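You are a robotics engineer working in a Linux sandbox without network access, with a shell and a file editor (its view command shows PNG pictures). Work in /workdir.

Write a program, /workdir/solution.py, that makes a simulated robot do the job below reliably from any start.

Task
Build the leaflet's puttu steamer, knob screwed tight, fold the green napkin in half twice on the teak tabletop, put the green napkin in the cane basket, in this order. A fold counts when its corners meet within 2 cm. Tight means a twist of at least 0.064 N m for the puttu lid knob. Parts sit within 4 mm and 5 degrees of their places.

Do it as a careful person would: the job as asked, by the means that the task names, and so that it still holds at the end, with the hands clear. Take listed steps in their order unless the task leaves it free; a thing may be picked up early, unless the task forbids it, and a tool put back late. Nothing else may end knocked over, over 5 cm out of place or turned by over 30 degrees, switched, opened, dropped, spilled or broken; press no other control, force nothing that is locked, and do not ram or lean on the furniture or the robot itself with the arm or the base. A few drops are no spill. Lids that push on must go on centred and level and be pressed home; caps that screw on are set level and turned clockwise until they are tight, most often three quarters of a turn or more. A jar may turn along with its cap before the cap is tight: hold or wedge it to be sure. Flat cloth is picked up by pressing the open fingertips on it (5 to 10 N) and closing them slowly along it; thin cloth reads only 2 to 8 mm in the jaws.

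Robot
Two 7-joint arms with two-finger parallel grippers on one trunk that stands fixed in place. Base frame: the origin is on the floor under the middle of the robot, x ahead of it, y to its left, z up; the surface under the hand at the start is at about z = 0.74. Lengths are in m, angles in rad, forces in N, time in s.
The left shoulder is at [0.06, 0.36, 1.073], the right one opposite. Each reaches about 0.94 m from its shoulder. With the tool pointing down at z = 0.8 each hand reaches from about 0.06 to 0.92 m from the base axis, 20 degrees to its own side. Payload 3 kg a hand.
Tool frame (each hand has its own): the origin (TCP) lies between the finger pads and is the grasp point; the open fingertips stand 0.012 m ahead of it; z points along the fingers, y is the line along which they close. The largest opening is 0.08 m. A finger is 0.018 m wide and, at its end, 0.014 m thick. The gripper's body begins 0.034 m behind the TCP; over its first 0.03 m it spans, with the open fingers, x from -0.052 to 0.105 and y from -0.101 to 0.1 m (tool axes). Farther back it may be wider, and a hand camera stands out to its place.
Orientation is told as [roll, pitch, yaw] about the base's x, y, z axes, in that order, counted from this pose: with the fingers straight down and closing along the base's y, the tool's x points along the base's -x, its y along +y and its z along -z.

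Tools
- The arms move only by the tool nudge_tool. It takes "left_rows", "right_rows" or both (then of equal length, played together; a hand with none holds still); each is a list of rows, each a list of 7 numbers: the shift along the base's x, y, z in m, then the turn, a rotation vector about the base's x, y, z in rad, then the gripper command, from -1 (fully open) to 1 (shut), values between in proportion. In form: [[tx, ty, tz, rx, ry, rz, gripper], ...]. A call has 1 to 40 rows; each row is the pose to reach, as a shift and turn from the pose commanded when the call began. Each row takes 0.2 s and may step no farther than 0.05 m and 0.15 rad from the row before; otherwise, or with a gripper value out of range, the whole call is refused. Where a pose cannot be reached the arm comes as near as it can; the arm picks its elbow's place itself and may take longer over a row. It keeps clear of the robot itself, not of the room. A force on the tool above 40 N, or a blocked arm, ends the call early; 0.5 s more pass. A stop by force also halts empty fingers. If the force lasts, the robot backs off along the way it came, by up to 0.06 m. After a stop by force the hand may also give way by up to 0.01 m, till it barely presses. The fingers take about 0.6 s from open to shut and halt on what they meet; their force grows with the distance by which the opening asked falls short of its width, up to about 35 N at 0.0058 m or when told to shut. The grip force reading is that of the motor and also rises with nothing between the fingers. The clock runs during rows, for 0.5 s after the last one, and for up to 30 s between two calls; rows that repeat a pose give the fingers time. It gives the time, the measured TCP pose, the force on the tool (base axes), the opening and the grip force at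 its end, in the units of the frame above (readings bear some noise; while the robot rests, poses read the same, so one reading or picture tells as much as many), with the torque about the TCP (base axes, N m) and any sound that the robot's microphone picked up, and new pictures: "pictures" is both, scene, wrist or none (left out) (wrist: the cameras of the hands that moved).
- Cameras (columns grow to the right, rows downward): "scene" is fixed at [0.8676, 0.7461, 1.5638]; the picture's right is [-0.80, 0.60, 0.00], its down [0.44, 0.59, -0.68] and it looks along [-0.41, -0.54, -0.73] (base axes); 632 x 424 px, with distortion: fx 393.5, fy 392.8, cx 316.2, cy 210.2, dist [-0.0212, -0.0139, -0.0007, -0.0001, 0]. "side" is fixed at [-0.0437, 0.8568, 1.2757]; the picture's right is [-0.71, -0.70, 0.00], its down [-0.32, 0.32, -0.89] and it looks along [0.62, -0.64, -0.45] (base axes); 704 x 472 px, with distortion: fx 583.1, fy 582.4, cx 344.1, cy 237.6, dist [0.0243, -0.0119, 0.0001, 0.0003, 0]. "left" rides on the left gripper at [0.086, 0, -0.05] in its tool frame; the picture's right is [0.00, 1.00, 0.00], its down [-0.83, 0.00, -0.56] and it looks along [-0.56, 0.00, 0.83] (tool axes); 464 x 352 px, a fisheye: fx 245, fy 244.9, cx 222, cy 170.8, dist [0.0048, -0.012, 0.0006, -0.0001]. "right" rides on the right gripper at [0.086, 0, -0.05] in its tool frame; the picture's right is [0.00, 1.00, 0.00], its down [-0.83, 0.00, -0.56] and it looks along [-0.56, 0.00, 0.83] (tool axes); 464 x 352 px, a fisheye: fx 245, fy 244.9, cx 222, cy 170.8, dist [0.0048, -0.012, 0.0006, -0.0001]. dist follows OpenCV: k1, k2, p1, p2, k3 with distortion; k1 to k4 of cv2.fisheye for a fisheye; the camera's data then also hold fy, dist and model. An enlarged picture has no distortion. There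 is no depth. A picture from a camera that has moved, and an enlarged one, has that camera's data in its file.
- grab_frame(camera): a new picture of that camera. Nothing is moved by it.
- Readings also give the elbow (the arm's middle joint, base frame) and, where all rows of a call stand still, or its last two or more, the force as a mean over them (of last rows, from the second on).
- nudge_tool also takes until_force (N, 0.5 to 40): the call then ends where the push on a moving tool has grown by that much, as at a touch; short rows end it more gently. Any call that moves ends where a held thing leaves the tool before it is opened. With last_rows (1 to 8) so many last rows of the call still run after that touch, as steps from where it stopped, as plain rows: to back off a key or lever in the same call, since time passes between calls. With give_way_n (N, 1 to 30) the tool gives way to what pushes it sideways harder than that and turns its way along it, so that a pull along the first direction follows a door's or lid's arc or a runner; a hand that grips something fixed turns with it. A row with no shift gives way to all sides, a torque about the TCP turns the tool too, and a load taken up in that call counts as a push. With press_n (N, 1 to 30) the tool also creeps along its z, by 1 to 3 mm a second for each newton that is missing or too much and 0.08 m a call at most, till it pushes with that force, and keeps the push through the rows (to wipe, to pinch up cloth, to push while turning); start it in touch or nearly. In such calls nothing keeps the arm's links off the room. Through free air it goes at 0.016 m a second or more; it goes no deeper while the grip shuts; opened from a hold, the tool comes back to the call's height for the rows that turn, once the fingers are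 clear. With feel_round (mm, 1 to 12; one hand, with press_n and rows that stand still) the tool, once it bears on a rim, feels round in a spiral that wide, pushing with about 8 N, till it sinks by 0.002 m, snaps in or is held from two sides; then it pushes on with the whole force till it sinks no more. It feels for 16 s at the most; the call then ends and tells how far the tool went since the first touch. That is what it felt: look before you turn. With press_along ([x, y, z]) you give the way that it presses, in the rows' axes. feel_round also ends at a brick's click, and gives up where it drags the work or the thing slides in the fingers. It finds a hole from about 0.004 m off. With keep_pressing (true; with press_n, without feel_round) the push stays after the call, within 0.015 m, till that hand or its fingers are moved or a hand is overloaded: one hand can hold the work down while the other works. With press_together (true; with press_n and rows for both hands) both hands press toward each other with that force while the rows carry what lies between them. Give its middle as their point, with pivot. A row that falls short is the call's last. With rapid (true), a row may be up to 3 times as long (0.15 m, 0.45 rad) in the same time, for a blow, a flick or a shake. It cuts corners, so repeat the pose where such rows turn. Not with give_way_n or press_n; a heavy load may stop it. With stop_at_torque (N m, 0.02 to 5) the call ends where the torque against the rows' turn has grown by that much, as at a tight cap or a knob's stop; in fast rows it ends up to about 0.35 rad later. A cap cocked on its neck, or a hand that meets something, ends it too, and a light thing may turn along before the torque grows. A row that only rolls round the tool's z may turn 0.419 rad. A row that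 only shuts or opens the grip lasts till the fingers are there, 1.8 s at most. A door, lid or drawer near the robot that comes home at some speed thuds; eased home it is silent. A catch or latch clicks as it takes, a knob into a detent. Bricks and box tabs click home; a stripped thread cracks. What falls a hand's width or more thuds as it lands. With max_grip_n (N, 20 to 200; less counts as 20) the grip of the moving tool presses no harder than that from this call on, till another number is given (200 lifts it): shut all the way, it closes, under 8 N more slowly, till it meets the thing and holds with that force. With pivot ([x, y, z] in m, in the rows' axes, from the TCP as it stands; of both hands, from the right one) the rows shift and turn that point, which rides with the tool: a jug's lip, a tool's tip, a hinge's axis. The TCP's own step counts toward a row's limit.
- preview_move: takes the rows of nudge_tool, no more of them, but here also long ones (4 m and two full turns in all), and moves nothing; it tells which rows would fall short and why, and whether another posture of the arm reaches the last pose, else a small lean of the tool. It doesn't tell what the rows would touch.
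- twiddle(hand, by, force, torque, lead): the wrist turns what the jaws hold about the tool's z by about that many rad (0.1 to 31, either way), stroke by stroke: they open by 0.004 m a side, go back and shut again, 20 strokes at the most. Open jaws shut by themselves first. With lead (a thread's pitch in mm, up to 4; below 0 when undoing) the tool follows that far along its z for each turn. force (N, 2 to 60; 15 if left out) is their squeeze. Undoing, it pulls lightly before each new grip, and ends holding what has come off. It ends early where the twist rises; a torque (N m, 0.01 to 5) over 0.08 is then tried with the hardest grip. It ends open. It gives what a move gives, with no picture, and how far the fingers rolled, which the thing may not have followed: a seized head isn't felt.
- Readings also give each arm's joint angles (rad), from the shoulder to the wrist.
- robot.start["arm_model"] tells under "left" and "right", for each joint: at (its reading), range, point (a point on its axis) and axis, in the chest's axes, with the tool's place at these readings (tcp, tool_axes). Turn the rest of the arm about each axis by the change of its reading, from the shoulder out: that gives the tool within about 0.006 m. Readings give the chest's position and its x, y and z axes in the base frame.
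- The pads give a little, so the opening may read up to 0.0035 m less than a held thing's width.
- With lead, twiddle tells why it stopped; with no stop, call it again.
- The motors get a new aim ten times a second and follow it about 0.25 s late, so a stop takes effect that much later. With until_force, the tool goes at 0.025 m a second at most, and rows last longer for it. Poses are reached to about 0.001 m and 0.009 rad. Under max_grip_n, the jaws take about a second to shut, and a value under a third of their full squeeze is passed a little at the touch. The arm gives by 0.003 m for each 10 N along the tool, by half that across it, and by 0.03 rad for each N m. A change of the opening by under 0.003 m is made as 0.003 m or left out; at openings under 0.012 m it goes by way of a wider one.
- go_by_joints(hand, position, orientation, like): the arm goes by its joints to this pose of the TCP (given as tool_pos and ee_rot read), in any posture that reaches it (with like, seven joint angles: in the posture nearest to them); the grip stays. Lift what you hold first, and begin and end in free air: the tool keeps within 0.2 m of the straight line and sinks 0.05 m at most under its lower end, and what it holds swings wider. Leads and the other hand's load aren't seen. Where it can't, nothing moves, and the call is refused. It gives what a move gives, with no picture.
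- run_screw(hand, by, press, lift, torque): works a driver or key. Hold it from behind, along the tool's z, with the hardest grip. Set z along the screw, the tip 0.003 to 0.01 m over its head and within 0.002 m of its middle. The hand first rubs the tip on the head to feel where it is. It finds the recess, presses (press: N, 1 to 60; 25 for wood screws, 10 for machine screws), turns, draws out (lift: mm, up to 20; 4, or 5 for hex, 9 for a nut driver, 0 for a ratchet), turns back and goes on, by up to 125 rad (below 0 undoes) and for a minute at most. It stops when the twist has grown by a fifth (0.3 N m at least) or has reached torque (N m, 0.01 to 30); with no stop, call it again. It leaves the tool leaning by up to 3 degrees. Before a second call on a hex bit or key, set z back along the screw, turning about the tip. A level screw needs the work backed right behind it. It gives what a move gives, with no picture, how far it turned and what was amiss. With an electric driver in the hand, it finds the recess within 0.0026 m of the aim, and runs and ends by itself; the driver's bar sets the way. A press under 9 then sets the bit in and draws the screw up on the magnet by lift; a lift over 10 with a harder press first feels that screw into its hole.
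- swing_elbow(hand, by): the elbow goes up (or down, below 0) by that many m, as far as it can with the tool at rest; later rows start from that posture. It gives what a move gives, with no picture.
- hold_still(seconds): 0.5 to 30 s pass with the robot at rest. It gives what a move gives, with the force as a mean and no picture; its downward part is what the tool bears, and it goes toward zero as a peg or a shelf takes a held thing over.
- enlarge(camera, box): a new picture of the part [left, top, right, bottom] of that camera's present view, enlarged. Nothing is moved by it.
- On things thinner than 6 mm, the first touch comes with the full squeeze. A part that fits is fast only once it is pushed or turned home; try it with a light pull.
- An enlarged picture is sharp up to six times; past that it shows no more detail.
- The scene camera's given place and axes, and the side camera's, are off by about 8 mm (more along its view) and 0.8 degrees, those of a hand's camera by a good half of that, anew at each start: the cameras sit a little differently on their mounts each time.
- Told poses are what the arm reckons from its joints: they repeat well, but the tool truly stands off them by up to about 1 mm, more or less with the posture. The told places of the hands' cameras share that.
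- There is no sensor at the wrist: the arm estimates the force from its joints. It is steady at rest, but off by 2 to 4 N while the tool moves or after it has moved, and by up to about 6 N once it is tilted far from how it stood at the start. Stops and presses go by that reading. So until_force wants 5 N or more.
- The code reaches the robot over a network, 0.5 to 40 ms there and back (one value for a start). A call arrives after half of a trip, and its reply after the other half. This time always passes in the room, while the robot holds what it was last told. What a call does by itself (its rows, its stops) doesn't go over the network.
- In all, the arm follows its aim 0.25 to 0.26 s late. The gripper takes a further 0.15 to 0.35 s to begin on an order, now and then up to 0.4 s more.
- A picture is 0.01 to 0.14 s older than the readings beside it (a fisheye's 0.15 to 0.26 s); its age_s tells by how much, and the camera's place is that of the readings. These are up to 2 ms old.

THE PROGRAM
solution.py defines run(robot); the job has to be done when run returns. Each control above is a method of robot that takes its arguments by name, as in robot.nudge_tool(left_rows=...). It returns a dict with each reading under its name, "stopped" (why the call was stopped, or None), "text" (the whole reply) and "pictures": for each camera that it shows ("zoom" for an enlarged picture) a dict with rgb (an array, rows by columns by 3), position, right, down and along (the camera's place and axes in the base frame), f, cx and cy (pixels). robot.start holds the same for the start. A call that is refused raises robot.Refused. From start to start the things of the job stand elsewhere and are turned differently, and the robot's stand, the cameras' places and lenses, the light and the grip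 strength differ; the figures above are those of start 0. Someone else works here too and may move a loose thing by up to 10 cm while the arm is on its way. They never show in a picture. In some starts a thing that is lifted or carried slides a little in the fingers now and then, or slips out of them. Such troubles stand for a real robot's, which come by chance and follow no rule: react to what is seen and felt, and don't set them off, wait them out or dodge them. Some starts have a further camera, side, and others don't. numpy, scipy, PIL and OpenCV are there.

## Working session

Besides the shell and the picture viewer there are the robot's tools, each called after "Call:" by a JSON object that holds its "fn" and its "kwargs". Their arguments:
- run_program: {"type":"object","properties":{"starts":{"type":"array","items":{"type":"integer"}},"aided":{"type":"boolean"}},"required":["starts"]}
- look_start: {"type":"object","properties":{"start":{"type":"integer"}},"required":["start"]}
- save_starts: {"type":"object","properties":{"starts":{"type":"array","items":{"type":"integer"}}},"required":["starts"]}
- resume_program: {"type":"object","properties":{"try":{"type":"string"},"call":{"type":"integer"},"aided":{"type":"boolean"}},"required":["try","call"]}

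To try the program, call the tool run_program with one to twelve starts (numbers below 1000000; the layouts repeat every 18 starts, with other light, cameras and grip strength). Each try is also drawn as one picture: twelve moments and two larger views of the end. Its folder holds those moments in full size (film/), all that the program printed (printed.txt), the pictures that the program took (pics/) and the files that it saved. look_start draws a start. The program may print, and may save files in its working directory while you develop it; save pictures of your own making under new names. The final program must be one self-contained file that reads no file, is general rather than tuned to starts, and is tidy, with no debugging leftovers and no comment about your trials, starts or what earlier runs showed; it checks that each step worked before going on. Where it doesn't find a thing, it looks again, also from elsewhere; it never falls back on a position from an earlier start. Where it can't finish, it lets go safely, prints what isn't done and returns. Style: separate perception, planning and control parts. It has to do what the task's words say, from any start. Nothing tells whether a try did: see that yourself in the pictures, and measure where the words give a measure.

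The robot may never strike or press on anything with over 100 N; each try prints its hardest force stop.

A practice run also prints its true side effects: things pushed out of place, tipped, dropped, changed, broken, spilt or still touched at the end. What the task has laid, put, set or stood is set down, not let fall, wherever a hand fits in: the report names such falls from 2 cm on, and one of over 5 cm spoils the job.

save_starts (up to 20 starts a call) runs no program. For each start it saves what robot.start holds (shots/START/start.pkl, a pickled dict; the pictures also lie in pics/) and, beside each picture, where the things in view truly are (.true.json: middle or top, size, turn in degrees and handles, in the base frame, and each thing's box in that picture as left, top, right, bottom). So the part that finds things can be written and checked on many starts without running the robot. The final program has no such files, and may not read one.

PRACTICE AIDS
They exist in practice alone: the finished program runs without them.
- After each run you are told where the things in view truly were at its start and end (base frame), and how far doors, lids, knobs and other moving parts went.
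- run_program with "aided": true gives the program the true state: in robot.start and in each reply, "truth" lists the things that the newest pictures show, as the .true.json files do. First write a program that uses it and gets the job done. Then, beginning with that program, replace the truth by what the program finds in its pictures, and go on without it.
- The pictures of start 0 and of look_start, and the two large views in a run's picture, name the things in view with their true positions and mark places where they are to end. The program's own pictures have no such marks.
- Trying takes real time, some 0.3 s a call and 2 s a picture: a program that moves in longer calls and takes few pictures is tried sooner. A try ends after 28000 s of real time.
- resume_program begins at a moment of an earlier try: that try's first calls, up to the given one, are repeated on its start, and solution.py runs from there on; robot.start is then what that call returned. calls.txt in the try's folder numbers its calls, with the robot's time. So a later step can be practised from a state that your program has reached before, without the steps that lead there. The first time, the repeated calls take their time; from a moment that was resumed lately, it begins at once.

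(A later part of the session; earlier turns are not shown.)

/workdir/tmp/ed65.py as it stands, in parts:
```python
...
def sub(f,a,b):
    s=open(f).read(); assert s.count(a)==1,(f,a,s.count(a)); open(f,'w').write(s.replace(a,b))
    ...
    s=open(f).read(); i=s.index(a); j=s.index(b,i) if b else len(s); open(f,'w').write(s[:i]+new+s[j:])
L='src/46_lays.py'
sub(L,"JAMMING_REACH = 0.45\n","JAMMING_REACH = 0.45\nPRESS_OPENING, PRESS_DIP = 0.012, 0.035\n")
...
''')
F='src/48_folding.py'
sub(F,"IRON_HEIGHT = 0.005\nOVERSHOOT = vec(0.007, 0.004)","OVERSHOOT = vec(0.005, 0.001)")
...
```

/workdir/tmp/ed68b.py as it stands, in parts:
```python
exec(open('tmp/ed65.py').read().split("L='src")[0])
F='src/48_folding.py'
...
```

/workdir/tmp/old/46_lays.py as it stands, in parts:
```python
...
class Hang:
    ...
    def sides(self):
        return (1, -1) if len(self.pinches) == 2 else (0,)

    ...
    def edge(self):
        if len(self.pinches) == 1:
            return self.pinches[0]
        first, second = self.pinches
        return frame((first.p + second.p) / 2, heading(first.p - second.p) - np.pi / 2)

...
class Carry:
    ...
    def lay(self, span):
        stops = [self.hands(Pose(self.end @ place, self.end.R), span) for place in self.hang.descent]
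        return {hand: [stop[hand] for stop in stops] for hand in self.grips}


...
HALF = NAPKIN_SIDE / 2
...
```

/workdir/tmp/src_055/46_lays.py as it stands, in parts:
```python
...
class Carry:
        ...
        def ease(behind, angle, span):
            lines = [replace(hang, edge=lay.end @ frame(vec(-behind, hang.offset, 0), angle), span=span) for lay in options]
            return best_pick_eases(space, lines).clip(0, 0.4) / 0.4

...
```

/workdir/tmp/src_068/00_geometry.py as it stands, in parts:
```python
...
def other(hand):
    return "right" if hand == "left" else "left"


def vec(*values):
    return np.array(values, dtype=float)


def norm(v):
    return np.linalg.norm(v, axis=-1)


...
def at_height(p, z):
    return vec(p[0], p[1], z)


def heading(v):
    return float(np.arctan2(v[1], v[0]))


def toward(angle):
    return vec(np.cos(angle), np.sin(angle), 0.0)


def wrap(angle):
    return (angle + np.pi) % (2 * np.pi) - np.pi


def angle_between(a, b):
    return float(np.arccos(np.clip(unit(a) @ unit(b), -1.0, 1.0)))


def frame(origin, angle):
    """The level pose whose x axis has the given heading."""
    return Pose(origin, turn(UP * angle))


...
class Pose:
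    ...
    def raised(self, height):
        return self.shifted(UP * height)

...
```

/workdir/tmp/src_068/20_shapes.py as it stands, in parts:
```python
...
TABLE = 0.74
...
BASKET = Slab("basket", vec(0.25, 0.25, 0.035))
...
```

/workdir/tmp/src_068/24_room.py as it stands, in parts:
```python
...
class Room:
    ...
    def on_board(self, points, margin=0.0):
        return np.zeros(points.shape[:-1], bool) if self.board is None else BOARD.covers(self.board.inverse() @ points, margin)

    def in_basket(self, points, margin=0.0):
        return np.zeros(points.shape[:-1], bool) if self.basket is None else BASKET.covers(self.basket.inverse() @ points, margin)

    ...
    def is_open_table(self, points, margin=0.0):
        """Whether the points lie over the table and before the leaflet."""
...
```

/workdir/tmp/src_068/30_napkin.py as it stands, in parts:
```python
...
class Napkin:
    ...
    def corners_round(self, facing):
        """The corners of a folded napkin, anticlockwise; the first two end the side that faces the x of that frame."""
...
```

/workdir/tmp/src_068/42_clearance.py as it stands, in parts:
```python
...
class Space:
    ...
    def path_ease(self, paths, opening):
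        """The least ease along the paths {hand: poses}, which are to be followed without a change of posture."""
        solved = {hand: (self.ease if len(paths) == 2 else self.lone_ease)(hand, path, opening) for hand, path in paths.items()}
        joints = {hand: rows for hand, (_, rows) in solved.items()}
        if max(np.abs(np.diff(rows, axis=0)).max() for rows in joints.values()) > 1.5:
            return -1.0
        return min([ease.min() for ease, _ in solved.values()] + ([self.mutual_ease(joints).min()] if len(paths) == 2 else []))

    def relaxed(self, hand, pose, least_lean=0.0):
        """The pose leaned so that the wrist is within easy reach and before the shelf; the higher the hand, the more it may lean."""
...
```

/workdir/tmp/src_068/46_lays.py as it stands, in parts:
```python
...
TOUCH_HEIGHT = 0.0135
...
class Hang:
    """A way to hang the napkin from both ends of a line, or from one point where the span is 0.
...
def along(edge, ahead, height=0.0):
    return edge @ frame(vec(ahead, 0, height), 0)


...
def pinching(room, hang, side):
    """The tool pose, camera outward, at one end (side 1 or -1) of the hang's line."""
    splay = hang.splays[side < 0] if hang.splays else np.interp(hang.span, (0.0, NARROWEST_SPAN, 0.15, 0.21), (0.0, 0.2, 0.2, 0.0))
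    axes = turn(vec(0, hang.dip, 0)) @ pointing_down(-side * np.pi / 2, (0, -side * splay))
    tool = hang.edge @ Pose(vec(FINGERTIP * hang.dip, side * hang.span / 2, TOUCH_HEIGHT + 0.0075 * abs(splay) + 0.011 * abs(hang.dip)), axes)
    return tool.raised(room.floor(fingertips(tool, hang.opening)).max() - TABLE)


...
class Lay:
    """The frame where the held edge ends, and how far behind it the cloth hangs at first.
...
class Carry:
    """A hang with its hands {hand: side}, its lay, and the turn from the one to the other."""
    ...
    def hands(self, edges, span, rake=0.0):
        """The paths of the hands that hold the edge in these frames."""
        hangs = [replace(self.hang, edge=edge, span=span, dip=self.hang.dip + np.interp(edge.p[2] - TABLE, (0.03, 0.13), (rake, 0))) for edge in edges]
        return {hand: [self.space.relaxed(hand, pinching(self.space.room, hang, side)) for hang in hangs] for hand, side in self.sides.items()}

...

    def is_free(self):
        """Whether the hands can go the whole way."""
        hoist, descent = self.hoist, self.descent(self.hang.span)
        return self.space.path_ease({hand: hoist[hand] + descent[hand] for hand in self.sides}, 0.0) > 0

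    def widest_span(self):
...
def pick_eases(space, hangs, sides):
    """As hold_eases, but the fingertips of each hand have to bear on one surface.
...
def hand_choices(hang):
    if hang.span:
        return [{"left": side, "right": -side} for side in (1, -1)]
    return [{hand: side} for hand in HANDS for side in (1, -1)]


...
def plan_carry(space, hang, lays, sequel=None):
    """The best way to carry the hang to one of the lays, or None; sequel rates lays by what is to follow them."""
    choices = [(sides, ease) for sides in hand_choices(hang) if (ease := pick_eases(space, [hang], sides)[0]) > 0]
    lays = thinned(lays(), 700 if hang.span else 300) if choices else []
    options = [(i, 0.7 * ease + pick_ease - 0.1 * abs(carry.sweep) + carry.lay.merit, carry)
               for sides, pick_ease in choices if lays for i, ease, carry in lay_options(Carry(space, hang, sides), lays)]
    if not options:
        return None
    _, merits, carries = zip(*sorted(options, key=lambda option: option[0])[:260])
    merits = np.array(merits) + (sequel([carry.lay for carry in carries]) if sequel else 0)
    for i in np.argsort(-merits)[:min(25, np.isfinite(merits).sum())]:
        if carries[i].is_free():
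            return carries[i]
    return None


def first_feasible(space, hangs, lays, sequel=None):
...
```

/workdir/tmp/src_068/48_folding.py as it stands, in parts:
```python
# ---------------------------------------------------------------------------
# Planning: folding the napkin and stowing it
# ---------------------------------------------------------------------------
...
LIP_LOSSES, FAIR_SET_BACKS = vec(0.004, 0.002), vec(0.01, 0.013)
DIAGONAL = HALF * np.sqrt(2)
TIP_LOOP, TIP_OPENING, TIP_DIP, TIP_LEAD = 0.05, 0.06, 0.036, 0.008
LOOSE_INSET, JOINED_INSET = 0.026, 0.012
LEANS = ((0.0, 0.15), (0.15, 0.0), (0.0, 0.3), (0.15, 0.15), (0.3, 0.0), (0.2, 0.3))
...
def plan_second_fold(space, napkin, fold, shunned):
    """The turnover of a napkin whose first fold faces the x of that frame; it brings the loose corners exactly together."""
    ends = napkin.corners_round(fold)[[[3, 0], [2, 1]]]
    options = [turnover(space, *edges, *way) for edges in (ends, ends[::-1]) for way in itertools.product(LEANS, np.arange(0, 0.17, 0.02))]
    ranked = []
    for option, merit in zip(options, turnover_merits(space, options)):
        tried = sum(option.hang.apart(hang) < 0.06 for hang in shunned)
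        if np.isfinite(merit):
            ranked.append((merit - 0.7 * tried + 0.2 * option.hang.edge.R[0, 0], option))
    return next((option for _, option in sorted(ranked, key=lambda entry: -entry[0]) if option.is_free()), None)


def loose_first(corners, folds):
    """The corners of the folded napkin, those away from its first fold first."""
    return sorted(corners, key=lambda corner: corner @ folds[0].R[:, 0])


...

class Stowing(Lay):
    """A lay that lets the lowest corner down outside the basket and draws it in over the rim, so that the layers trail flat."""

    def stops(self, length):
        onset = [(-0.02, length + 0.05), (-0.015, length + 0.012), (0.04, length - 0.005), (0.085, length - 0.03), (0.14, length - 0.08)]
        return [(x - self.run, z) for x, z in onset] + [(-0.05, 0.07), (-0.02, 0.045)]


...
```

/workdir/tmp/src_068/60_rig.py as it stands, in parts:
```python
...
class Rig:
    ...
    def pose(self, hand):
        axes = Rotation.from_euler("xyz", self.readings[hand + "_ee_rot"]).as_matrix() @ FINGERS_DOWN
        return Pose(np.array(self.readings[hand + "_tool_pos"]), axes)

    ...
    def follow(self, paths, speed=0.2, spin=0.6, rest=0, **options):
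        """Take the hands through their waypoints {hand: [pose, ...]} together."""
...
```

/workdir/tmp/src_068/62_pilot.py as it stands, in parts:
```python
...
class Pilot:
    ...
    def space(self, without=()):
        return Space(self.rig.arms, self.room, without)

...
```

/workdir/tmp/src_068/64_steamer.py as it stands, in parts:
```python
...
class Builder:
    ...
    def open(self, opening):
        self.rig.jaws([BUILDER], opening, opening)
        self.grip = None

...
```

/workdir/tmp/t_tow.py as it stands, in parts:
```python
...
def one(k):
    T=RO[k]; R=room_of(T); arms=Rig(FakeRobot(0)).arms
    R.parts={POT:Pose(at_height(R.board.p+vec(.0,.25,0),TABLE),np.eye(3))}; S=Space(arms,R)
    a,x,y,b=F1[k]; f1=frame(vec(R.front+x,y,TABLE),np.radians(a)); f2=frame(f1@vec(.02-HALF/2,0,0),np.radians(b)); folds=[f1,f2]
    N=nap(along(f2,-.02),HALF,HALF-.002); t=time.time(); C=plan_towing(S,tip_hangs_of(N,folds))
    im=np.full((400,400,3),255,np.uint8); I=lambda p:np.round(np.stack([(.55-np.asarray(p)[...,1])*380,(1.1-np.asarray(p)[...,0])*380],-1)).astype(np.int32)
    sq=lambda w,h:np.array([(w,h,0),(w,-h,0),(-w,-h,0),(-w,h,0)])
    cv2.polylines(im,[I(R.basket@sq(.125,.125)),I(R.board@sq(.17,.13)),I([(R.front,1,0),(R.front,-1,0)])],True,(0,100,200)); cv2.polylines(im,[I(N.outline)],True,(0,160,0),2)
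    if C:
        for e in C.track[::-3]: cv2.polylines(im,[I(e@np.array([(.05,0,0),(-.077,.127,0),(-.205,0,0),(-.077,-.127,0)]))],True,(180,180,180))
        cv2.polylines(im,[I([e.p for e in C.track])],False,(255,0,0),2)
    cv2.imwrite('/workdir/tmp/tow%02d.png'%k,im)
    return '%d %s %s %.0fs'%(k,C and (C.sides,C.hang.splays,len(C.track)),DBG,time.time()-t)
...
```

```bash
cd /workdir; cat src/24_room.py; sed -n 1,145p src/62_pilot.py
```

```text
# ---------------------------------------------------------------------------
# Perception: the table and what stands on it
# ---------------------------------------------------------------------------

@dataclass
class Room:
    """The table's front edge (x), its ends (y), and where the things on it are. Walls rise at its back and its right end."""
    front: float = 0.24
    ends: tuple = (-0.56, 1.0)
    board: Pose = None
    basket: Pose = None
    leaflet: Pose = None
    napkin: np.ndarray = field(default_factory=lambda: np.empty((0, 3)))
    parts: dict = field(default_factory=dict)

    def on_board(self, points, margin=0.0):
        return np.zeros(points.shape[:-1], bool) if self.board is None else BOARD.covers(self.board.inverse() @ points, margin)

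    def in_basket(self, points, margin=0.0):
        return np.zeros(points.shape[:-1], bool) if self.basket is None else BASKET.covers(self.basket.inverse() @ points, margin)

    def floor(self, points):
        """The height of what a thing would stand on."""
        return TABLE + BOARD.size[2] * self.on_board(points) + BASKET_FLOOR * self.in_basket(points)

    def near_board_edge(self, point, distance):
        return bool(self.on_board(point, distance) and not self.on_board(point, -distance))

    def rise(self, point):
        return point[2] - self.floor(point)

    def to_walls(self, points):
        """The distance to the nearest of the walls and the shelf."""
        x, y, z = np.moveaxis(points, -1, 0)
        return np.min([self.front + TABLE_DEPTH - x, y - self.ends[0], np.maximum(self.front + SHELF_SETBACK - x, SHELF_UNDERSIDE - z)], axis=0)

    def leaflet_points(self):
        x, y = (grid.ravel() for grid in np.meshgrid(np.linspace(0, 1, 45), np.linspace(-0.5, 0.5, 36)))
        return self.leaflet @ np.c_[LEAFLET_DEPTH * x, LEAFLET_WIDTH * y, LEAFLET_HEIGHT * (1 - np.abs(2 * x - 1))]

    def obstacles(self, without=()):
        """Points on everything that stands up from the table."""
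        clouds = [pose @ part.surface for part, pose in self.parts.items() if part not in without] + [np.empty((0, 3))]
        if self.basket is not None:
            clouds.append(self.basket @ subdivided(BASKET.corners, 0.006)[0])
        if self.leaflet is not None:
            clouds.append(self.leaflet_points())
        return np.concatenate(clouds)

    def is_open_table(self, points, margin=0.0):
        """Whether the points lie over the table and before the leaflet."""
        inside = (points[..., 0] > self.front + margin) & (points[..., 1] > self.ends[0] + margin) & (points[..., 1] < self.ends[1] - margin)
        if self.leaflet is None:
            return inside
        local = self.leaflet.inverse() @ points
        return inside & ((local[..., 0] < -margin) | (np.abs(local[..., 1]) > LEAFLET_WIDTH / 2 + margin))


def colour_cast(view):
    """How far the camera shows the teak, which fills most of the picture, off its true colour."""
    colours = view.raw_colours[(view.hidden == 0) & (view.raw_colours[..., WARMTH] > LEAST_WARMTH)]
    return (np.median(colours, axis=0) - TEAK) * (0, 1, 1)


def whole_table(view, height=TABLE):
    return Plan(view, (0.1, -1.0), (1.1, 1.1), height, 0.002)


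def find_slab(slab, view, least, most):
    """The pose of the board or the basket: the patch of warm colour with a yellowness between least and most."""
    plan = whole_table(view, TABLE + slab.size[2])
    yellowness = cv2.GaussianBlur(plan.yellowness, (0, 0), 1.5)
    mask = plan.seen & (plan.warmth > LEAST_WARMTH) & (least < yellowness) & (yellowness < most)
    mask = largest_patch(plan.morph(plan.morph(mask, cv2.MORPH_OPEN, 0.014), cv2.MORPH_CLOSE, 0.02))
    if mask.sum() * plan.step ** 2 < 0.35 * slab.size[0] * slab.size[1]:
        raise StepFailed(f"the {slab.name} is not in sight")
    pose = bounding_rectangle(plan.outline(mask))[0]
    return fit({slab: Pose(at_height(pose.p, TABLE), pose.R)}, [view], (0.03, 0.02, 0.012, 0.008, 0.005))[slab]


def find_board(view):
    return find_slab(BOARD, view, 0.34, 2.0)


def find_basket(view):
    return find_slab(BASKET, view, 0.09, 0.34)


def find_leaflet(plan, front, ends):
    """The middle of the leaflet's front foot, with x toward its back."""
    x, y = plan.grid[..., 0], plan.grid[..., 1]
    pale = plan.seen & (plan.warmth < LEAST_WARMTH) & (plan.yellowness < 0.2)
    pale &= (x > front + 0.3) & (x < front + 0.7) & (y > ends[0]) & (y < ends[1] - 0.02)
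    mask = largest_patch(plan.morph(pale, cv2.MORPH_OPEN, 0.03))
    if mask.sum() * plan.step ** 2 < 0.012:
        return None
    hull = cv2.convexHull((1000 * plan.outline(mask)[:, :2]).astype(np.float32))
    corners = np.pad(cv2.approxPolyDP(hull, 8, True)[:, 0] / 1000, ((0, 0), (0, 1)), constant_values=TABLE)
    feet = [(a, b) for a, b in zip(corners, np.roll(corners, 1, axis=0)) if unit(b - a)[1] > 0.9]
    if not feet:
        return None
    first, last = max(feet, key=lambda foot: norm(foot[1] - foot[0]))
    foot = Pose(first, turn(UP * (heading(last - first) - np.pi / 2)))
    local = foot.inverse() @ plan.grid[plan.morph(pale, cv2.MORPH_OPEN, 0.006) & plan.morph(mask, cv2.MORPH_DILATE, 0.06)]
    ends = local[local[:, 0] < 0.012, 1]
    inner_end = ends.min() + LEAFLET_WIDTH / 2 if abs(first[1]) < abs(last[1]) else ends.max() - LEAFLET_WIDTH / 2
    return Pose(foot @ vec(0, inner_end, 0), foot.R)


def find_room(view):
    plan = whole_table(view)
    top = largest_patch(plan.morph(plan.seen & (plan.warmth > 0.8 * LEAST_WARMTH), cv2.MORPH_OPEN, 0.01))
    if top.mean() < 0.1:
        raise StepFailed("the table is not in sight")
    columns = top.sum(axis=0) * plan.step > 0.1
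    front = plan.low[0] + plan.step * np.percentile(top.argmax(axis=0)[columns], 30)
    ends = tuple(plan.grid[0, columns, 1][[0, -1]])
    return Room(front, ends, find_board(view), find_basket(view), find_leaflet(plan, front, ends))


# ---------------------------------------------------------------------------
# Perception: finding the steamer's parts
# ---------------------------------------------------------------------------

GOOD_MATCH, LEAST_MATCH = 0.5, 0.33


def greyness(view, known):
    """How grey each pixel is, as against the warm wood and board; half of it where one of the known point clouds shows."""
    weight = np.ones(view.rgb.shape[:2], np.float32)
    for points in known:
        cv2.fillConvexPoly(weight, cv2.convexHull(view.project(points).clip(-9999, 9999).astype(np.int32)), 0.5)
    return weight * np.clip((LEAST_WARMTH + 0.1 - view.colours[..., WARMTH]) / 0.2, 0, 1) * (view.colours[..., YELLOWNESS] < 0.25)


class Shades:
    """Tells how grey places look in some views."""

    def __init__(self, views, room, others):
        known = [at @ part.body.surface for part, at in others if room.rise(at.p) < 0.05]
        known += [room.napkin] * (len(room.napkin) > 0) + ([] if room.leaflet is None else [room.leaflet_points()])
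        self.views, self.greys, self.others = views, [greyness(view, known) for view in views], others
        x, y = np.meshgrid(np.arange(room.front, room.front + 0.65, 0.004), np.arange(*room.ends, 0.004))
        spots = np.c_[x.ravel(), y.ravel(), np.zeros(x.size)]
        spots = spots[room.is_open_table(spots)]
        self.spots = spots + np.outer(room.floor(spots), UP)
        self.grey_spots = functools.cache(self.grey_spots)

    def mean(self, pixels):
        """The mean greyness of rows of pixels, given for each view, and the number of views that see them."""
        seen = np.array([view.sees(at) for view, at in zip(self.views, pixels)])
        values = np.array([sample(grey, at) for grey, at in zip(self.greys, pixels)])
        return (values * seen).sum(axis=(0, 2)) / (seen.sum(axis=(0, 2)) + 0.1), seen.mean(axis=2).sum(axis=0)

    def of(self, points):
        return self.mean([view.project(points) for view in self.views])

    def around(self, points, radius):
        """The mean greyness of circles round the points that face the cameras."""
        circle = ring(radius, 0, 16)[:, :2]
        return self.mean([view.project(points)[:, None] + view.pixels_per_metre(points)[:, None, None] * circle for view in self.views])[0]

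    def grey_spots(self, rise):
        """The places, so far over the floor and outside the other parts, that look grey."""
        centres = self.spots + UP * rise
        grey, seen = self.of(centres[:, None])
        centres = centres[(grey > 0.45) & (seen > len(self.views) / 2)]
        for part, at in self.others:
            centres = centres[~part.contains(at.inverse() @ centres, 0.008)]
        return centres


def tipped(tilt, count):
    return [turn(toward(angle) * tilt) for angle in np.arange(count) * 2 * np.pi / count]


def likely_poses(part, shades, turns, count, base=0.0):
    """The poses with these turns, resting so far over the floor, at which the part's main rim best parts grey from warm colour."""
    radius, height = part.body.rims[0]
    found = []
    for R in turns:
        centres = shades.grey_spots(round(base + (R @ (UP * height))[2] - (part.body.surface @ R.T)[:, 2].min(), 3))
        inner, outer = (shades.of(centres[:, None] + ring(r, 0, 16) @ R.T)[0] for r in (radius - 0.004, radius + 0.005))
        found += [(inner[i] - 0.7 * outer[i], centres[i], R) for i in np.argsort(0.7 * outer - inner)[:200]]
    chosen = []
    for _, centre, R in sorted(found, key=lambda entry: -entry[0]):
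        if all(norm(centre - pose @ (UP * height)) > radius / 2 or angle_between(R[:, 2], pose.axis) > 0.4 for pose in chosen):
            chosen.append(Pose(centre - R @ (UP * height), R))
        if len(chosen) == count:
            break
    return chosen


def likely_knobs(shades, room):
    """The knob at the one small grey blob that stands free, turned in all the ways that it can rest there."""
    centres = shades.grey_spots(0.011)
    marks = shades.around(centres, 0.004) / 2 + shades.around(centres, 0.009) / 2 - shades.around(centres, 0.019)
    for part, at in shades.others:
        marks -= np.mean([part.hides(at.inverse() @ centres, at.inverse() @ view.told.p) for view in shades.views], axis=0)
    if not len(marks) or marks.max() < 0.5:
        return []
    centre = centres[(marks > marks.max() - 0.1) & (norm(centres - centres[np.argmax(marks)]) < 0.012)].mean(axis=0)
    turns = [np.eye(3), *tipped(np.pi / 2, 16)[:8], *tipped(0.6, 6) * room.near_board_edge(centre, 0.016)]
    return [Pose(centre - R @ (UP * KNOB.height / 2), R) for R in turns]


def with_handle(part, pose, views):
    """The pose turned about the part's axis to where its handle is, a dark bar between lighter things."""
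    if part.handle is None:
        return pose
    poses = [pose @ Pose(np.zeros(3), turn(UP * angle)) for angle in np.arange(120) * np.pi / 60]
    rods = np.array([at @ HANDLE_FRAME @ np.outer(np.linspace(0.052, 0.088, 8), UP) for at in poses])
    darkness = []
    for view in views:
        pixels = view.project(rods)
        colours = sample(view.colours, pixels)
        shade = colours[..., BRIGHTNESS] + 2 * colours[..., WARMTH].clip(0, LEAST_WARMTH + 0.2)
        darkness.append(((np.median(shade) - shade) * view.sees(pixels)).mean(axis=1))
    ridge = darkness - np.maximum(np.roll(darkness, 5, axis=1), np.roll(darkness, -5, axis=1))
    return poses[np.argmax((darkness + 3 * ridge.clip(0)).mean(axis=0))]


def refine(part, pose, views, others=()):
    """The pose that fits the pictures best near the given one, and how well it fits."""
    bare = replace(part, handle=None)
    spread = LEVEL if part is KNOB and abs(pose.axis[2] - round(pose.axis[2])) < 0.01 else FREE
    pose = fit({bare: pose}, views, ROUGH[2 * (part is KNOB):], spread, others)[bare]
    pose = fit({part: with_handle(part, pose, views)}, views, FINE, spread, others)[part]
    if part is KNOB:
        return pose, np.mean([agreement(part, fit({part: pose}, [view], FINE[1:], NUDGE, others)[part], [view], others) for view in views])
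    return pose, agreement(part, pose, views, others)


def guesses(part, shades, room):
    """Groups of poses that the part may have, the likelier groups first."""
    if part is KNOB:
        yield likely_knobs(shades, room)
        return
    if part in room.parts:
        known = room.parts[part]
        yield [known]
        if room.rise(known.p) > 0.05:
            yield likely_poses(part, shades, [np.eye(3)], 3, room.rise(known.p))
    yield likely_poses(part, shades, [np.eye(3)], 3) + likely_poses(part, shades, tipped(0.3, 8), 2)
    yield likely_poses(part, shades, [turn(vec(np.pi, 0, 0)), *tipped(part.side_tilt, 20)], 24)


def find_part(part, views, room):
    """The part's pose, or None where the views do not show it."""
    others = [(known, pose) for known, pose in room.parts.items() if known is not part]
    best, best_match = None, LEAST_MATCH * (part is not KNOB)
    for group in guesses(part, Shades(views, room, others), room):
        for guess in group:
            pose, match = refine(part, guess, views, others)
            lowest, expected = ((at @ part.surface)[:, 2].min() for at in (pose, guess))
            if match > best_match and lowest > TABLE - 0.008 and abs(lowest - expected) < 0.018:
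                best, best_match = pose, match
        if best_match > GOOD_MATCH:
            break
    return best


def right_way_up(knob, views):
    """The knob's pose with the hole in its foot; None where no view faces either of its ends."""
    ends = (knob, knob @ Pose(UP * KNOB.height, turn(vec(np.pi, 0, 0))))
    facing = np.array([[unit(end.p - view.told.p) @ end.axis for view in views] for end in ends])
    if facing.max() < 0.6:
        return None
    shown = np.argmax(facing.max(axis=1))
    middles = np.array(list(itertools.product(*[np.linspace(-0.002, 0.002, 5)] * 2, [0])))
    darkest = []
    for view in itertools.compress(views, facing[shown] >= 0.6):
        hole, face = (sample(view.colours[..., BRIGHTNESS], view.project(ends[shown] @ (middles[:, None] + ring(r, 0, 16)))) for r in (0.0015, 0.005))
        darkest.append((np.percentile(face, 30, axis=1) - hole.mean(axis=1)).max())
    return ends[shown if np.mean(darkest) > 0.12 else 1 - shown]


# ---------------------------------------------------------------------------
# Control: moving about the room and looking
# ---------------------------------------------------------------------------

class Pilot:
    """Takes the hands from place to place and keeps the picture of the room."""

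    def __init__(self, robot):
        self.rig, self.room, self.mount = Rig(robot), Room(), Mount()

    def space(self, without=()):
        return Space(self.rig.arms, self.room, without)

    def travel(self, hand, goal):
        """Go to the goal, straight if it is near and the way is free, else over everything and down on it from above."""
        rig, space = self.rig, self.space()
        if space.is_short_way(hand, rig.pose(hand), goal, rig.joints(hand)):
            rig.move(hand, goal, spin=0.7)
            return
        up, over = space.route(hand, rig.pose(hand), goal, rig.opening[hand])
        if norm(up.p - rig.pose(hand).p) > 0.005:
            rig.follow({hand: [up]})
        try:
            rig.swing(hand, over)
        except StepFailed:
            rig.swing(hand, space.parked(hand))
            rig.swing(hand, over)
        if norm(goal.p - rig.pose(hand).p) > 0.004:
            rig.move(hand, goal)

    def park(self, hand):
        place = self.space().parked(hand)
        if norm(self.rig.pose(hand).p - place.p) > 0.05:
            self.travel(hand, place)

    def lens(self):
        return self.rig.call("grab_frame", camera=LOOKER)["pictures"][LOOKER]

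    def glance(self, hand):
        """The whole picture of a hand's camera; that of the hand which does not look about is taken to show mostly teak."""
        rig = self.rig
        view = View(rig.call("grab_frame", camera=hand)["pictures"][hand], rig.pose(hand), rig.width(hand), self.mount)
        if hand != LOOKER:
            view.mount = Mount(cast=colour_cast(view))
        return view

    def picture(self, points, margin):
        """A picture from the looking hand, enlarged round the points."""
        rig = self.rig
        tool, opening = rig.pose(LOOKER), rig.width(LOOKER)
        pixels = vec(self.lens["cx"], self.lens["cy"]) + self.lens["f"] * sight_angles(tool, points)
        border = self.lens["f"] * margin / norm(points.mean(axis=0) - tool @ CAMERA_MOUNT)
        box = np.array([pixels.min(axis=0) - border, pixels.max(axis=0) + border]).clip(0, self.lens["rgb"].shape[1::-1])
        return View(rig.call("enlarge", camera=LOOKER, box=box.astype(int).ravel().tolist())["pictures"]["zoom"], tool, opening, self.mount)

    def look(self, points, margin, distances, elevations, yaws=ALL_ROUND):
        self.park(other(LOOKER))
        self.travel(LOOKER, plan_look(self.space(), self.rig.joints(LOOKER), points, distances, elevations, yaws))
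        self.rig.wait(0.5)
        return self.picture(points, margin)

    def look_round(self, points, margin, distances, elevations, count):
        """Pictures of the points from so many sides, as far apart as can be reached, so that the camera's errors cancel."""
        views = [self.look(points, margin, distances, elevations)]
        for apart in (2.9, 2.3, 1.5, 1.5, 1.0)[2 * (count > 2):]:
            taken = np.array([heading(points.mean(axis=0) - view.told.p) for view in views])
            if len(views) < count:
                with contextlib.suppress(StepFailed):
                    views.append(self.look(points, margin, distances, elevations, ALL_ROUND[np.abs(wrap(ALL_ROUND[:, None] - taken)).min(axis=1) > apart]))
        return views

    def overviews(self):
        """Pictures of the whole table from high up."""
        self.park(other(LOOKER))
        for side in (0.2, 0.35, 0.05):
            self.travel(LOOKER, viewpoint(vec(0.56, side, TABLE), 0.58, np.pi, 1.5, 0.1))
            self.rig.wait(0.5)
            yield self.glance(LOOKER)

    def overlook(self):
        """Find the table and its furniture in one picture, and give that picture."""
        for view in self.overviews():
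            try:
                self.mount.cast = colour_cast(view)
                vars(self.room).update(vars(find_room(view)))
                return view
            except StepFailed as trouble:
                print(f"Looking over the table: {trouble}.")
        raise StepFailed("the table with the board and the basket cannot be made out")

    def survey(self):
        """Find everything, and with the board as a gauge the true place of the hand's camera."""
        room, overview = self.room, self.overlook()
        views = self.look_round(room.board @ (BOARD.corners * (1.15, 1.5, 1)), 0.02, (0.42, 0.38, 0.46), (1.2, 1.35, 1.05), 3)
        board = fit({BOARD: room.board}, [overview, *views], (0.012, 0.008, 0.005, 0.003, 0.002, 0.0015), mount=self.mount)[BOARD]
        vars(room).update(vars(find_room(overview)), board=board, napkin=rough_napkin(overview))
        for part in (POT, LID, NOZZLE, CUP, SIEVE, KNOB):
            pose = find_part(part, views, room)
            if pose is not None:
                room.parts[part] = pose
        room.parts = fit({BOARD: board, **room.parts}, [overview, *views], FINE, mount=self.mount)
        room.board = room.parts.pop(BOARD)
        for part in PARTS:
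            if part not in room.parts:
                room.parts[part] = self.search(part)

    def search(self, part):
        """Look for a part ever farther from where it was last seen."""
        room = self.room
        first = room.parts[part].p if part in room.parts else room.board.p
        middles = [first, *sorted((vec(room.front + 0.24, y, TABLE) for y in np.arange(-0.2, room.ends[1] - 0.1, 0.25)), key=lambda p: norm(p - first))]
        for middle, size in zip(middles, [0.15] + [0.24] * len(middles)):
            pose = find_part(part, self.look_round(middle + ring(size, 0, 8), 0.02, (0.38, 0.43, 0.33), (1.2, 1.35, 1.05), 2), room)
            if pose is not None:
                return pose
        raise StepFailed(f"the {part.name} is nowhere to be seen")

    def inspect(self, part, pose):
        """The part's pose as seen from close by, or None if it is not there."""
        middle = np.array([pose @ (UP * part.height / 2)])
        margin = 0.03 + (0.09 if part.handle else max(part.radius, part.height / 2))
        distances = 0.16 + part.height / 2 + vec(0, 0.03, 0.07, 0.12)
        views = self.look_round(middle, margin, distances, (1.15, 1.0, 1.3), 2)
        pose = find_part(part, views, self.room)
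        if part is not KNOB or pose is None:
            return pose
        if right_way_up(pose, views) is None:
            yaws = heading(pose.axis) + np.add.outer((0, np.pi), (0, -0.25, 0.25, -0.45, 0.45)).ravel()
            views.append(self.look(middle, margin, distances, (0.65, 0.8), yaws))
            pose = refine(part, pose, views)[0]
        return right_way_up(pose, views) or pose

    def locate(self, part):
        """Find the part, wherever it is now, and note its pose."""
        for attempt in range(3):
            if attempt or part not in self.room.parts:
                self.room.parts[part] = self.search(part)
            pose = self.inspect(part, self.room.parts[part])
            if pose is not None:
                self.room.parts[part] = pose
                return pose
        raise StepFailed(f"the {part.name} cannot be made out")
```

```bash
cd /workdir; cp -r src tmp/src_068b; cat > tmp/ed70.py <<'EOF'
exec(open('tmp/ed65.py').read().split("L='src")[0])
F='src/48_folding.py'
s=open(F).read()
i=s.index("class Stowing(Lay):")
s=s[:i].rstrip()+'''


# ---------------------------------------------------------------------------
# Planning: bringing the folded napkin into the basket
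# ---------------------------------------------------------------------------

DIAGONAL = HALF * np.sqrt(2)
TIP_LOOP, TIP_OPENING, TIP_DIP, TIP_LEAD = 0.05, 0.06, 0.036, 0.008
TOW_STEP, TOW_HEIGHT, CLIMB_HEIGHT, TRAIL, MOST_SWERVE = 0.025, 0.035, 0.08, 0.13, 1.1


@dataclass(frozen=True, eq=False)
class Tow(Carry):
    """A carry that drags the napkin behind the hand along a track of level frames, so that its layers stay flat on each other."""
    track: tuple = ()

    @property
    def hoist(self):
        return self.hands([along(self.held, 0.005, TOW_HEIGHT - TOUCH_HEIGHT)], 0.0)

    def descent(self, span):
        """Low over the table, higher where the napkin has to climb the basket's rim."""
        room, ((hand, side),) = self.space.room, self.sides.items()
        to_go = TOW_STEP * np.arange(len(self.track))[::-1]
        rim = max(to_go[room.in_basket(np.array([edge.p for edge in self.track]))], default=0.0) + TOW_STEP
        heights = np.interp(to_go, (0, 0.07, max(rim, 0.06) + 0.02, rim + 0.12), (TOW_HEIGHT, CLIMB_HEIGHT - 0.01, CLIMB_HEIGHT, TOW_HEIGHT))
        edges = [edge.raised(height - TOUCH_HEIGHT) for edge, height in zip(self.track, heights)] + [self.lay.end.raised(0.004)]
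        leans = np.interp(np.r_[to_go, 0], (0.05, 0.2), (0, 0.35))
        return {hand: [self.space.relaxed(hand, pinching(room, replace(self.hang, edge=edge), side), lean) for edge, lean in zip(edges, leans)]}


class Hanging(Lay):
    """A lay that lets the lowest corner down outside the basket and draws it in over the rim."""

    def stops(self, length):
        onset = [(-0.02, length + 0.05), (-0.015, length + 0.012), (0.04, length - 0.005), (0.085, length - 0.03), (0.14, length - 0.08)]
        return [(x - self.run, z) for x, z in onset] + [(-0.05, 0.07), (-0.02, 0.045)]


def tow_track(start, goals):
    """The frames that the held corner passes as it heads for one goal after the other; the napkin trails along their x."""
    track = [start]
    for goal in goals:
        for _ in range(30):
            p, way = track[-1].p, track[-1].R[:, 0]
            if norm(goal - p) < TOW_STEP * (0.5 if goal is goals[-1] else 2.5):
                break
            swerve = np.clip(wrap(heading(goal - p) - heading(way)), -MOST_SWERVE, MOST_SWERVE)
            step = min(TOW_STEP, norm(goal - p)) * toward(heading(way) + swerve)
            track.append(frame(p + step, heading(TRAIL * way + step)))
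    return track[1:]


def track_merit(room, track, end):
    """A good track is short and free, ends in line with that frame, and brings the napkin's edges to the rim at a slant."""
    edges = np.linspace((TIP_LOOP, 0, 0), [(TIP_LOOP - DIAGONAL / 2, way * DIAGONAL / 2, 0) for way in (1, -1)], 4)
    points = np.array([edge @ edges for edge in track])
    over_rim = room.in_basket(points, 0.004)
    snags = (over_rim[1:, 1:] & ~over_rim[:-1, :-1]).sum()
    askew = angle_between(track[-1].R[:, 0], end.R[:, 0])
    bumps = sum((norm((points - pose.p)[..., :2]) < 0.08).sum() for pose in room.parts.values())
    hindrances = 0.1 * (~room.is_open_table(points)).sum() + 0.03 * room.on_board(points[:, -1]).sum() + 0.5 * snags + bumps
    return -TOW_STEP * len(track) - 8 * max(askew - 0.08, 0) - 100 * norm(track[-1].p - end.p) - hindrances


def plan_towing(space, hangs, ends):
    """The tow by one of the hangs to one of the frames in the basket, along the best track that a hand can follow."""
    room, start = space.room, Carry(space, hangs[0], {}).held
    detours = [[room.basket.p + vec(x, y, 0)] for x in np.arange(-0.15, 0.36, 0.05) for y in np.arange(0.15, 0.46, 0.06)] + [[]]
    tracks = [(track_merit(room, track, end), track) for end in ends if end.R[1, 0] < 0 for detour in detours for run in (0.16, 0.23, 0.3)
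              if (track := tow_track(start, [*detour, along(end, -run).p, end.p]))]
    takes = [(hang, sides) for hang in hangs for sides in hand_choices(hang) if pick_eases(space, [hang], sides)[0] > 0.1]
    for merit, track in sorted(tracks, key=lambda entry: -entry[0])[:MOST_TRACKS]:
        tows = [Tow(space, hang, sides, Lay(track[-1], 0.0), track=track) for hang, sides in takes if merit > -3]
        eases = [min(tow.ease(), 0.6) - 0.2 * abs(tow.hang.splays[0]) for tow in tows]
        if max(eases, default=0) > 0.05:
            return tows[np.argmax(eases)]
    return None


def tip_hangs(napkin, folds, angle):
    """The hangs from a loop at the closed corner, where the layers are tied together, turned by the angle from the diagonal."""
    corners = napkin.corners_round(folds[1])
    closed, loose = loose_first(corners[:2], folds)[1], loose_first(corners[2:], folds)[0]
    tip = frame(at_height(closed, TABLE), heading(closed - loose)) @ frame(vec(-TIP_LOOP, 0, 0), angle)
    return [Hang(along(tip, TIP_OPENING / 2), 0.0, DIAGONAL - TIP_LOOP, DIAGONAL, opening=TIP_OPENING, dip=TIP_DIP, splays=(splay, splay), pinned=True)
            for splay in (0.0, 0.15, -0.15, 0.3, -0.3)]


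def plan_stowing(space, napkin, folds):
    """The carry that draws the napkin cornerwise into the basket: flat over the table if possible, else hanging."""
    reach = DIAGONAL / 2 - TIP_LOOP + TIP_LEAD
    ends = [along(space.room.basket @ frame(np.zeros(3), angle), reach) for angle in np.pi * np.arange(0.25, 2, 0.5)]
    hangs = [hang for angle in (0.0, 0.35, -0.35, 0.75, -0.75) for hang in tip_hangs(napkin, folds, angle)]
    lays = [Hanging(end, reach + 0.69 * BASKET.size[0]) for end in ends]
    return plan_towing(space, tip_hangs(napkin, folds, 0.0), ends) or first_feasible(space, hangs, lambda _: lays)

'''
s=s.replace('''DIAGONAL = HALF * np.sqrt(2)
TIP_LOOP, TIP_OPENING, TIP_DIP, TIP_LEAD = 0.05, 0.06, 0.036, 0.008
LOOSE''','LOOSE',1).replace("folding the napkin and stowing it","folding the napkin").replace("MOST_SWERVE = 0.025, 0.035, 0.08, 0.13, 1.1\n","MOST_SWERVE = 0.025, 0.035, 0.08, 0.13, 1.1\nMOST_TRACKS = 80\n")
open(F,'w').write(s)
sub('src/46_lays.py','''    def is_free(self):
        """Whether the hands can go the whole way."""
        hoist, descent = self.hoist, self.descent(self.hang.span)
        return self.space.path_ease({hand: hoist[hand] + descent[hand] for hand in self.sides}, 0.0) > 0
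''','''    def ease(self):
        """How easily the hands can go the whole way; below 0 they cannot."""
        hoist, descent = self.hoist, self.descent(self.hang.span)
        return self.space.path_ease({hand: hoist[hand] + descent[hand] for hand in self.sides}, 0.0)
''')
sub('src/46_lays.py','carries[i].is_free()','carries[i].ease() > 0')
sub(F,'option.is_free()','option.ease() > 0')
EOF
python tmp/ed70.py; grep -n "is_free" src/*.py tmp/c_common.py dev/t_chain4.py
sed -i '2d' tmp/t_tow.py; sed -i 's/C=plan_towing(S,tip_hangs_of(N,folds))/C=plan_stowing(S,N,folds); DBG=[type(C).__name__, C and round(C.ease(),2), isinstance(C,Tow) and round(min(angle_between(C.track[-1].R[:,0],R.basket.R@toward(a)) for a in np.pi*np.arange(.25,2,.5)),2)]; C=C if isinstance(C,Tow) else None/' tmp/t_tow.py; time python tmp/t_tow.py
```

```text
0 ({'right': -1}, (0.0, 0.0), 40) ['Tow', np.float64(0.67), 0.05] 2s
1 ({'left': 1}, (0.0, 0.0), 40) ['Tow', np.float64(1.0), 0.15] 2s
2 ({'left': 1}, (-0.15, -0.15), 34) ['Tow', np.float64(0.95), 0.12] 2s
3 ({'right': -1}, (0.0, 0.0), 35) ['Tow', np.float64(1.0), 0.0] 1s
4 ({'left': 1}, (0.0, 0.0), 23) ['Tow', np.float64(0.67), 0.11] 1s
5 ({'right': 1}, (0.15, 0.15), 26) ['Tow', np.float64(0.19), 0.06] 3s
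6 ({'right': -1}, (0.0, 0.0), 42) ['Tow', np.float64(0.08), 0.11] 1s
7 ({'left': -1}, (0.0, 0.0), 22) ['Tow', np.float64(1.0), 0.26] 1s
8 ({'left': 1}, (0.0, 0.0), 31) ['Tow', np.float64(1.0), 0.08] 1s
9 ({'left': 1}, (0.0, 0.0), 31) ['Tow', np.float64(1.0), 0.08] 2s
10 ({'left': 1}, (0.0, 0.0), 31) ['Tow', np.float64(1.0), 0.11] 2s
11 ({'left': 1}, (-0.3, -0.3), 33) ['Tow', np.float64(0.33), 0.07] 2s
12 ({'right': -1}, (0.0, 0.0), 30) ['Tow', np.float64(0.59), 0.08] 1s
13 ({'left': 1}, (0.0, 0.0), 40) ['Tow', np.float64(0.58), 0.07] 1s
14 ({'right': 1}, (0.15, 0.15), 30) ['Tow', np.float64(0.56), 0.18] 23s
15 ({'left': 1}, (0.0, 0.0), 26) ['Tow', np.float64(1.0), 0.05] 2s
16 ({'right': -1}, (0.0, 0.0), 32) ['Tow', np.float64(1.0), 0.05] 2s
17 ({'left': 1}, (0.0, 0.0), 38) ['Tow', np.float64(1.0), 0.02] 1s
real	0m35.300s
user	0m52.273s
sys	0m0.237s
```

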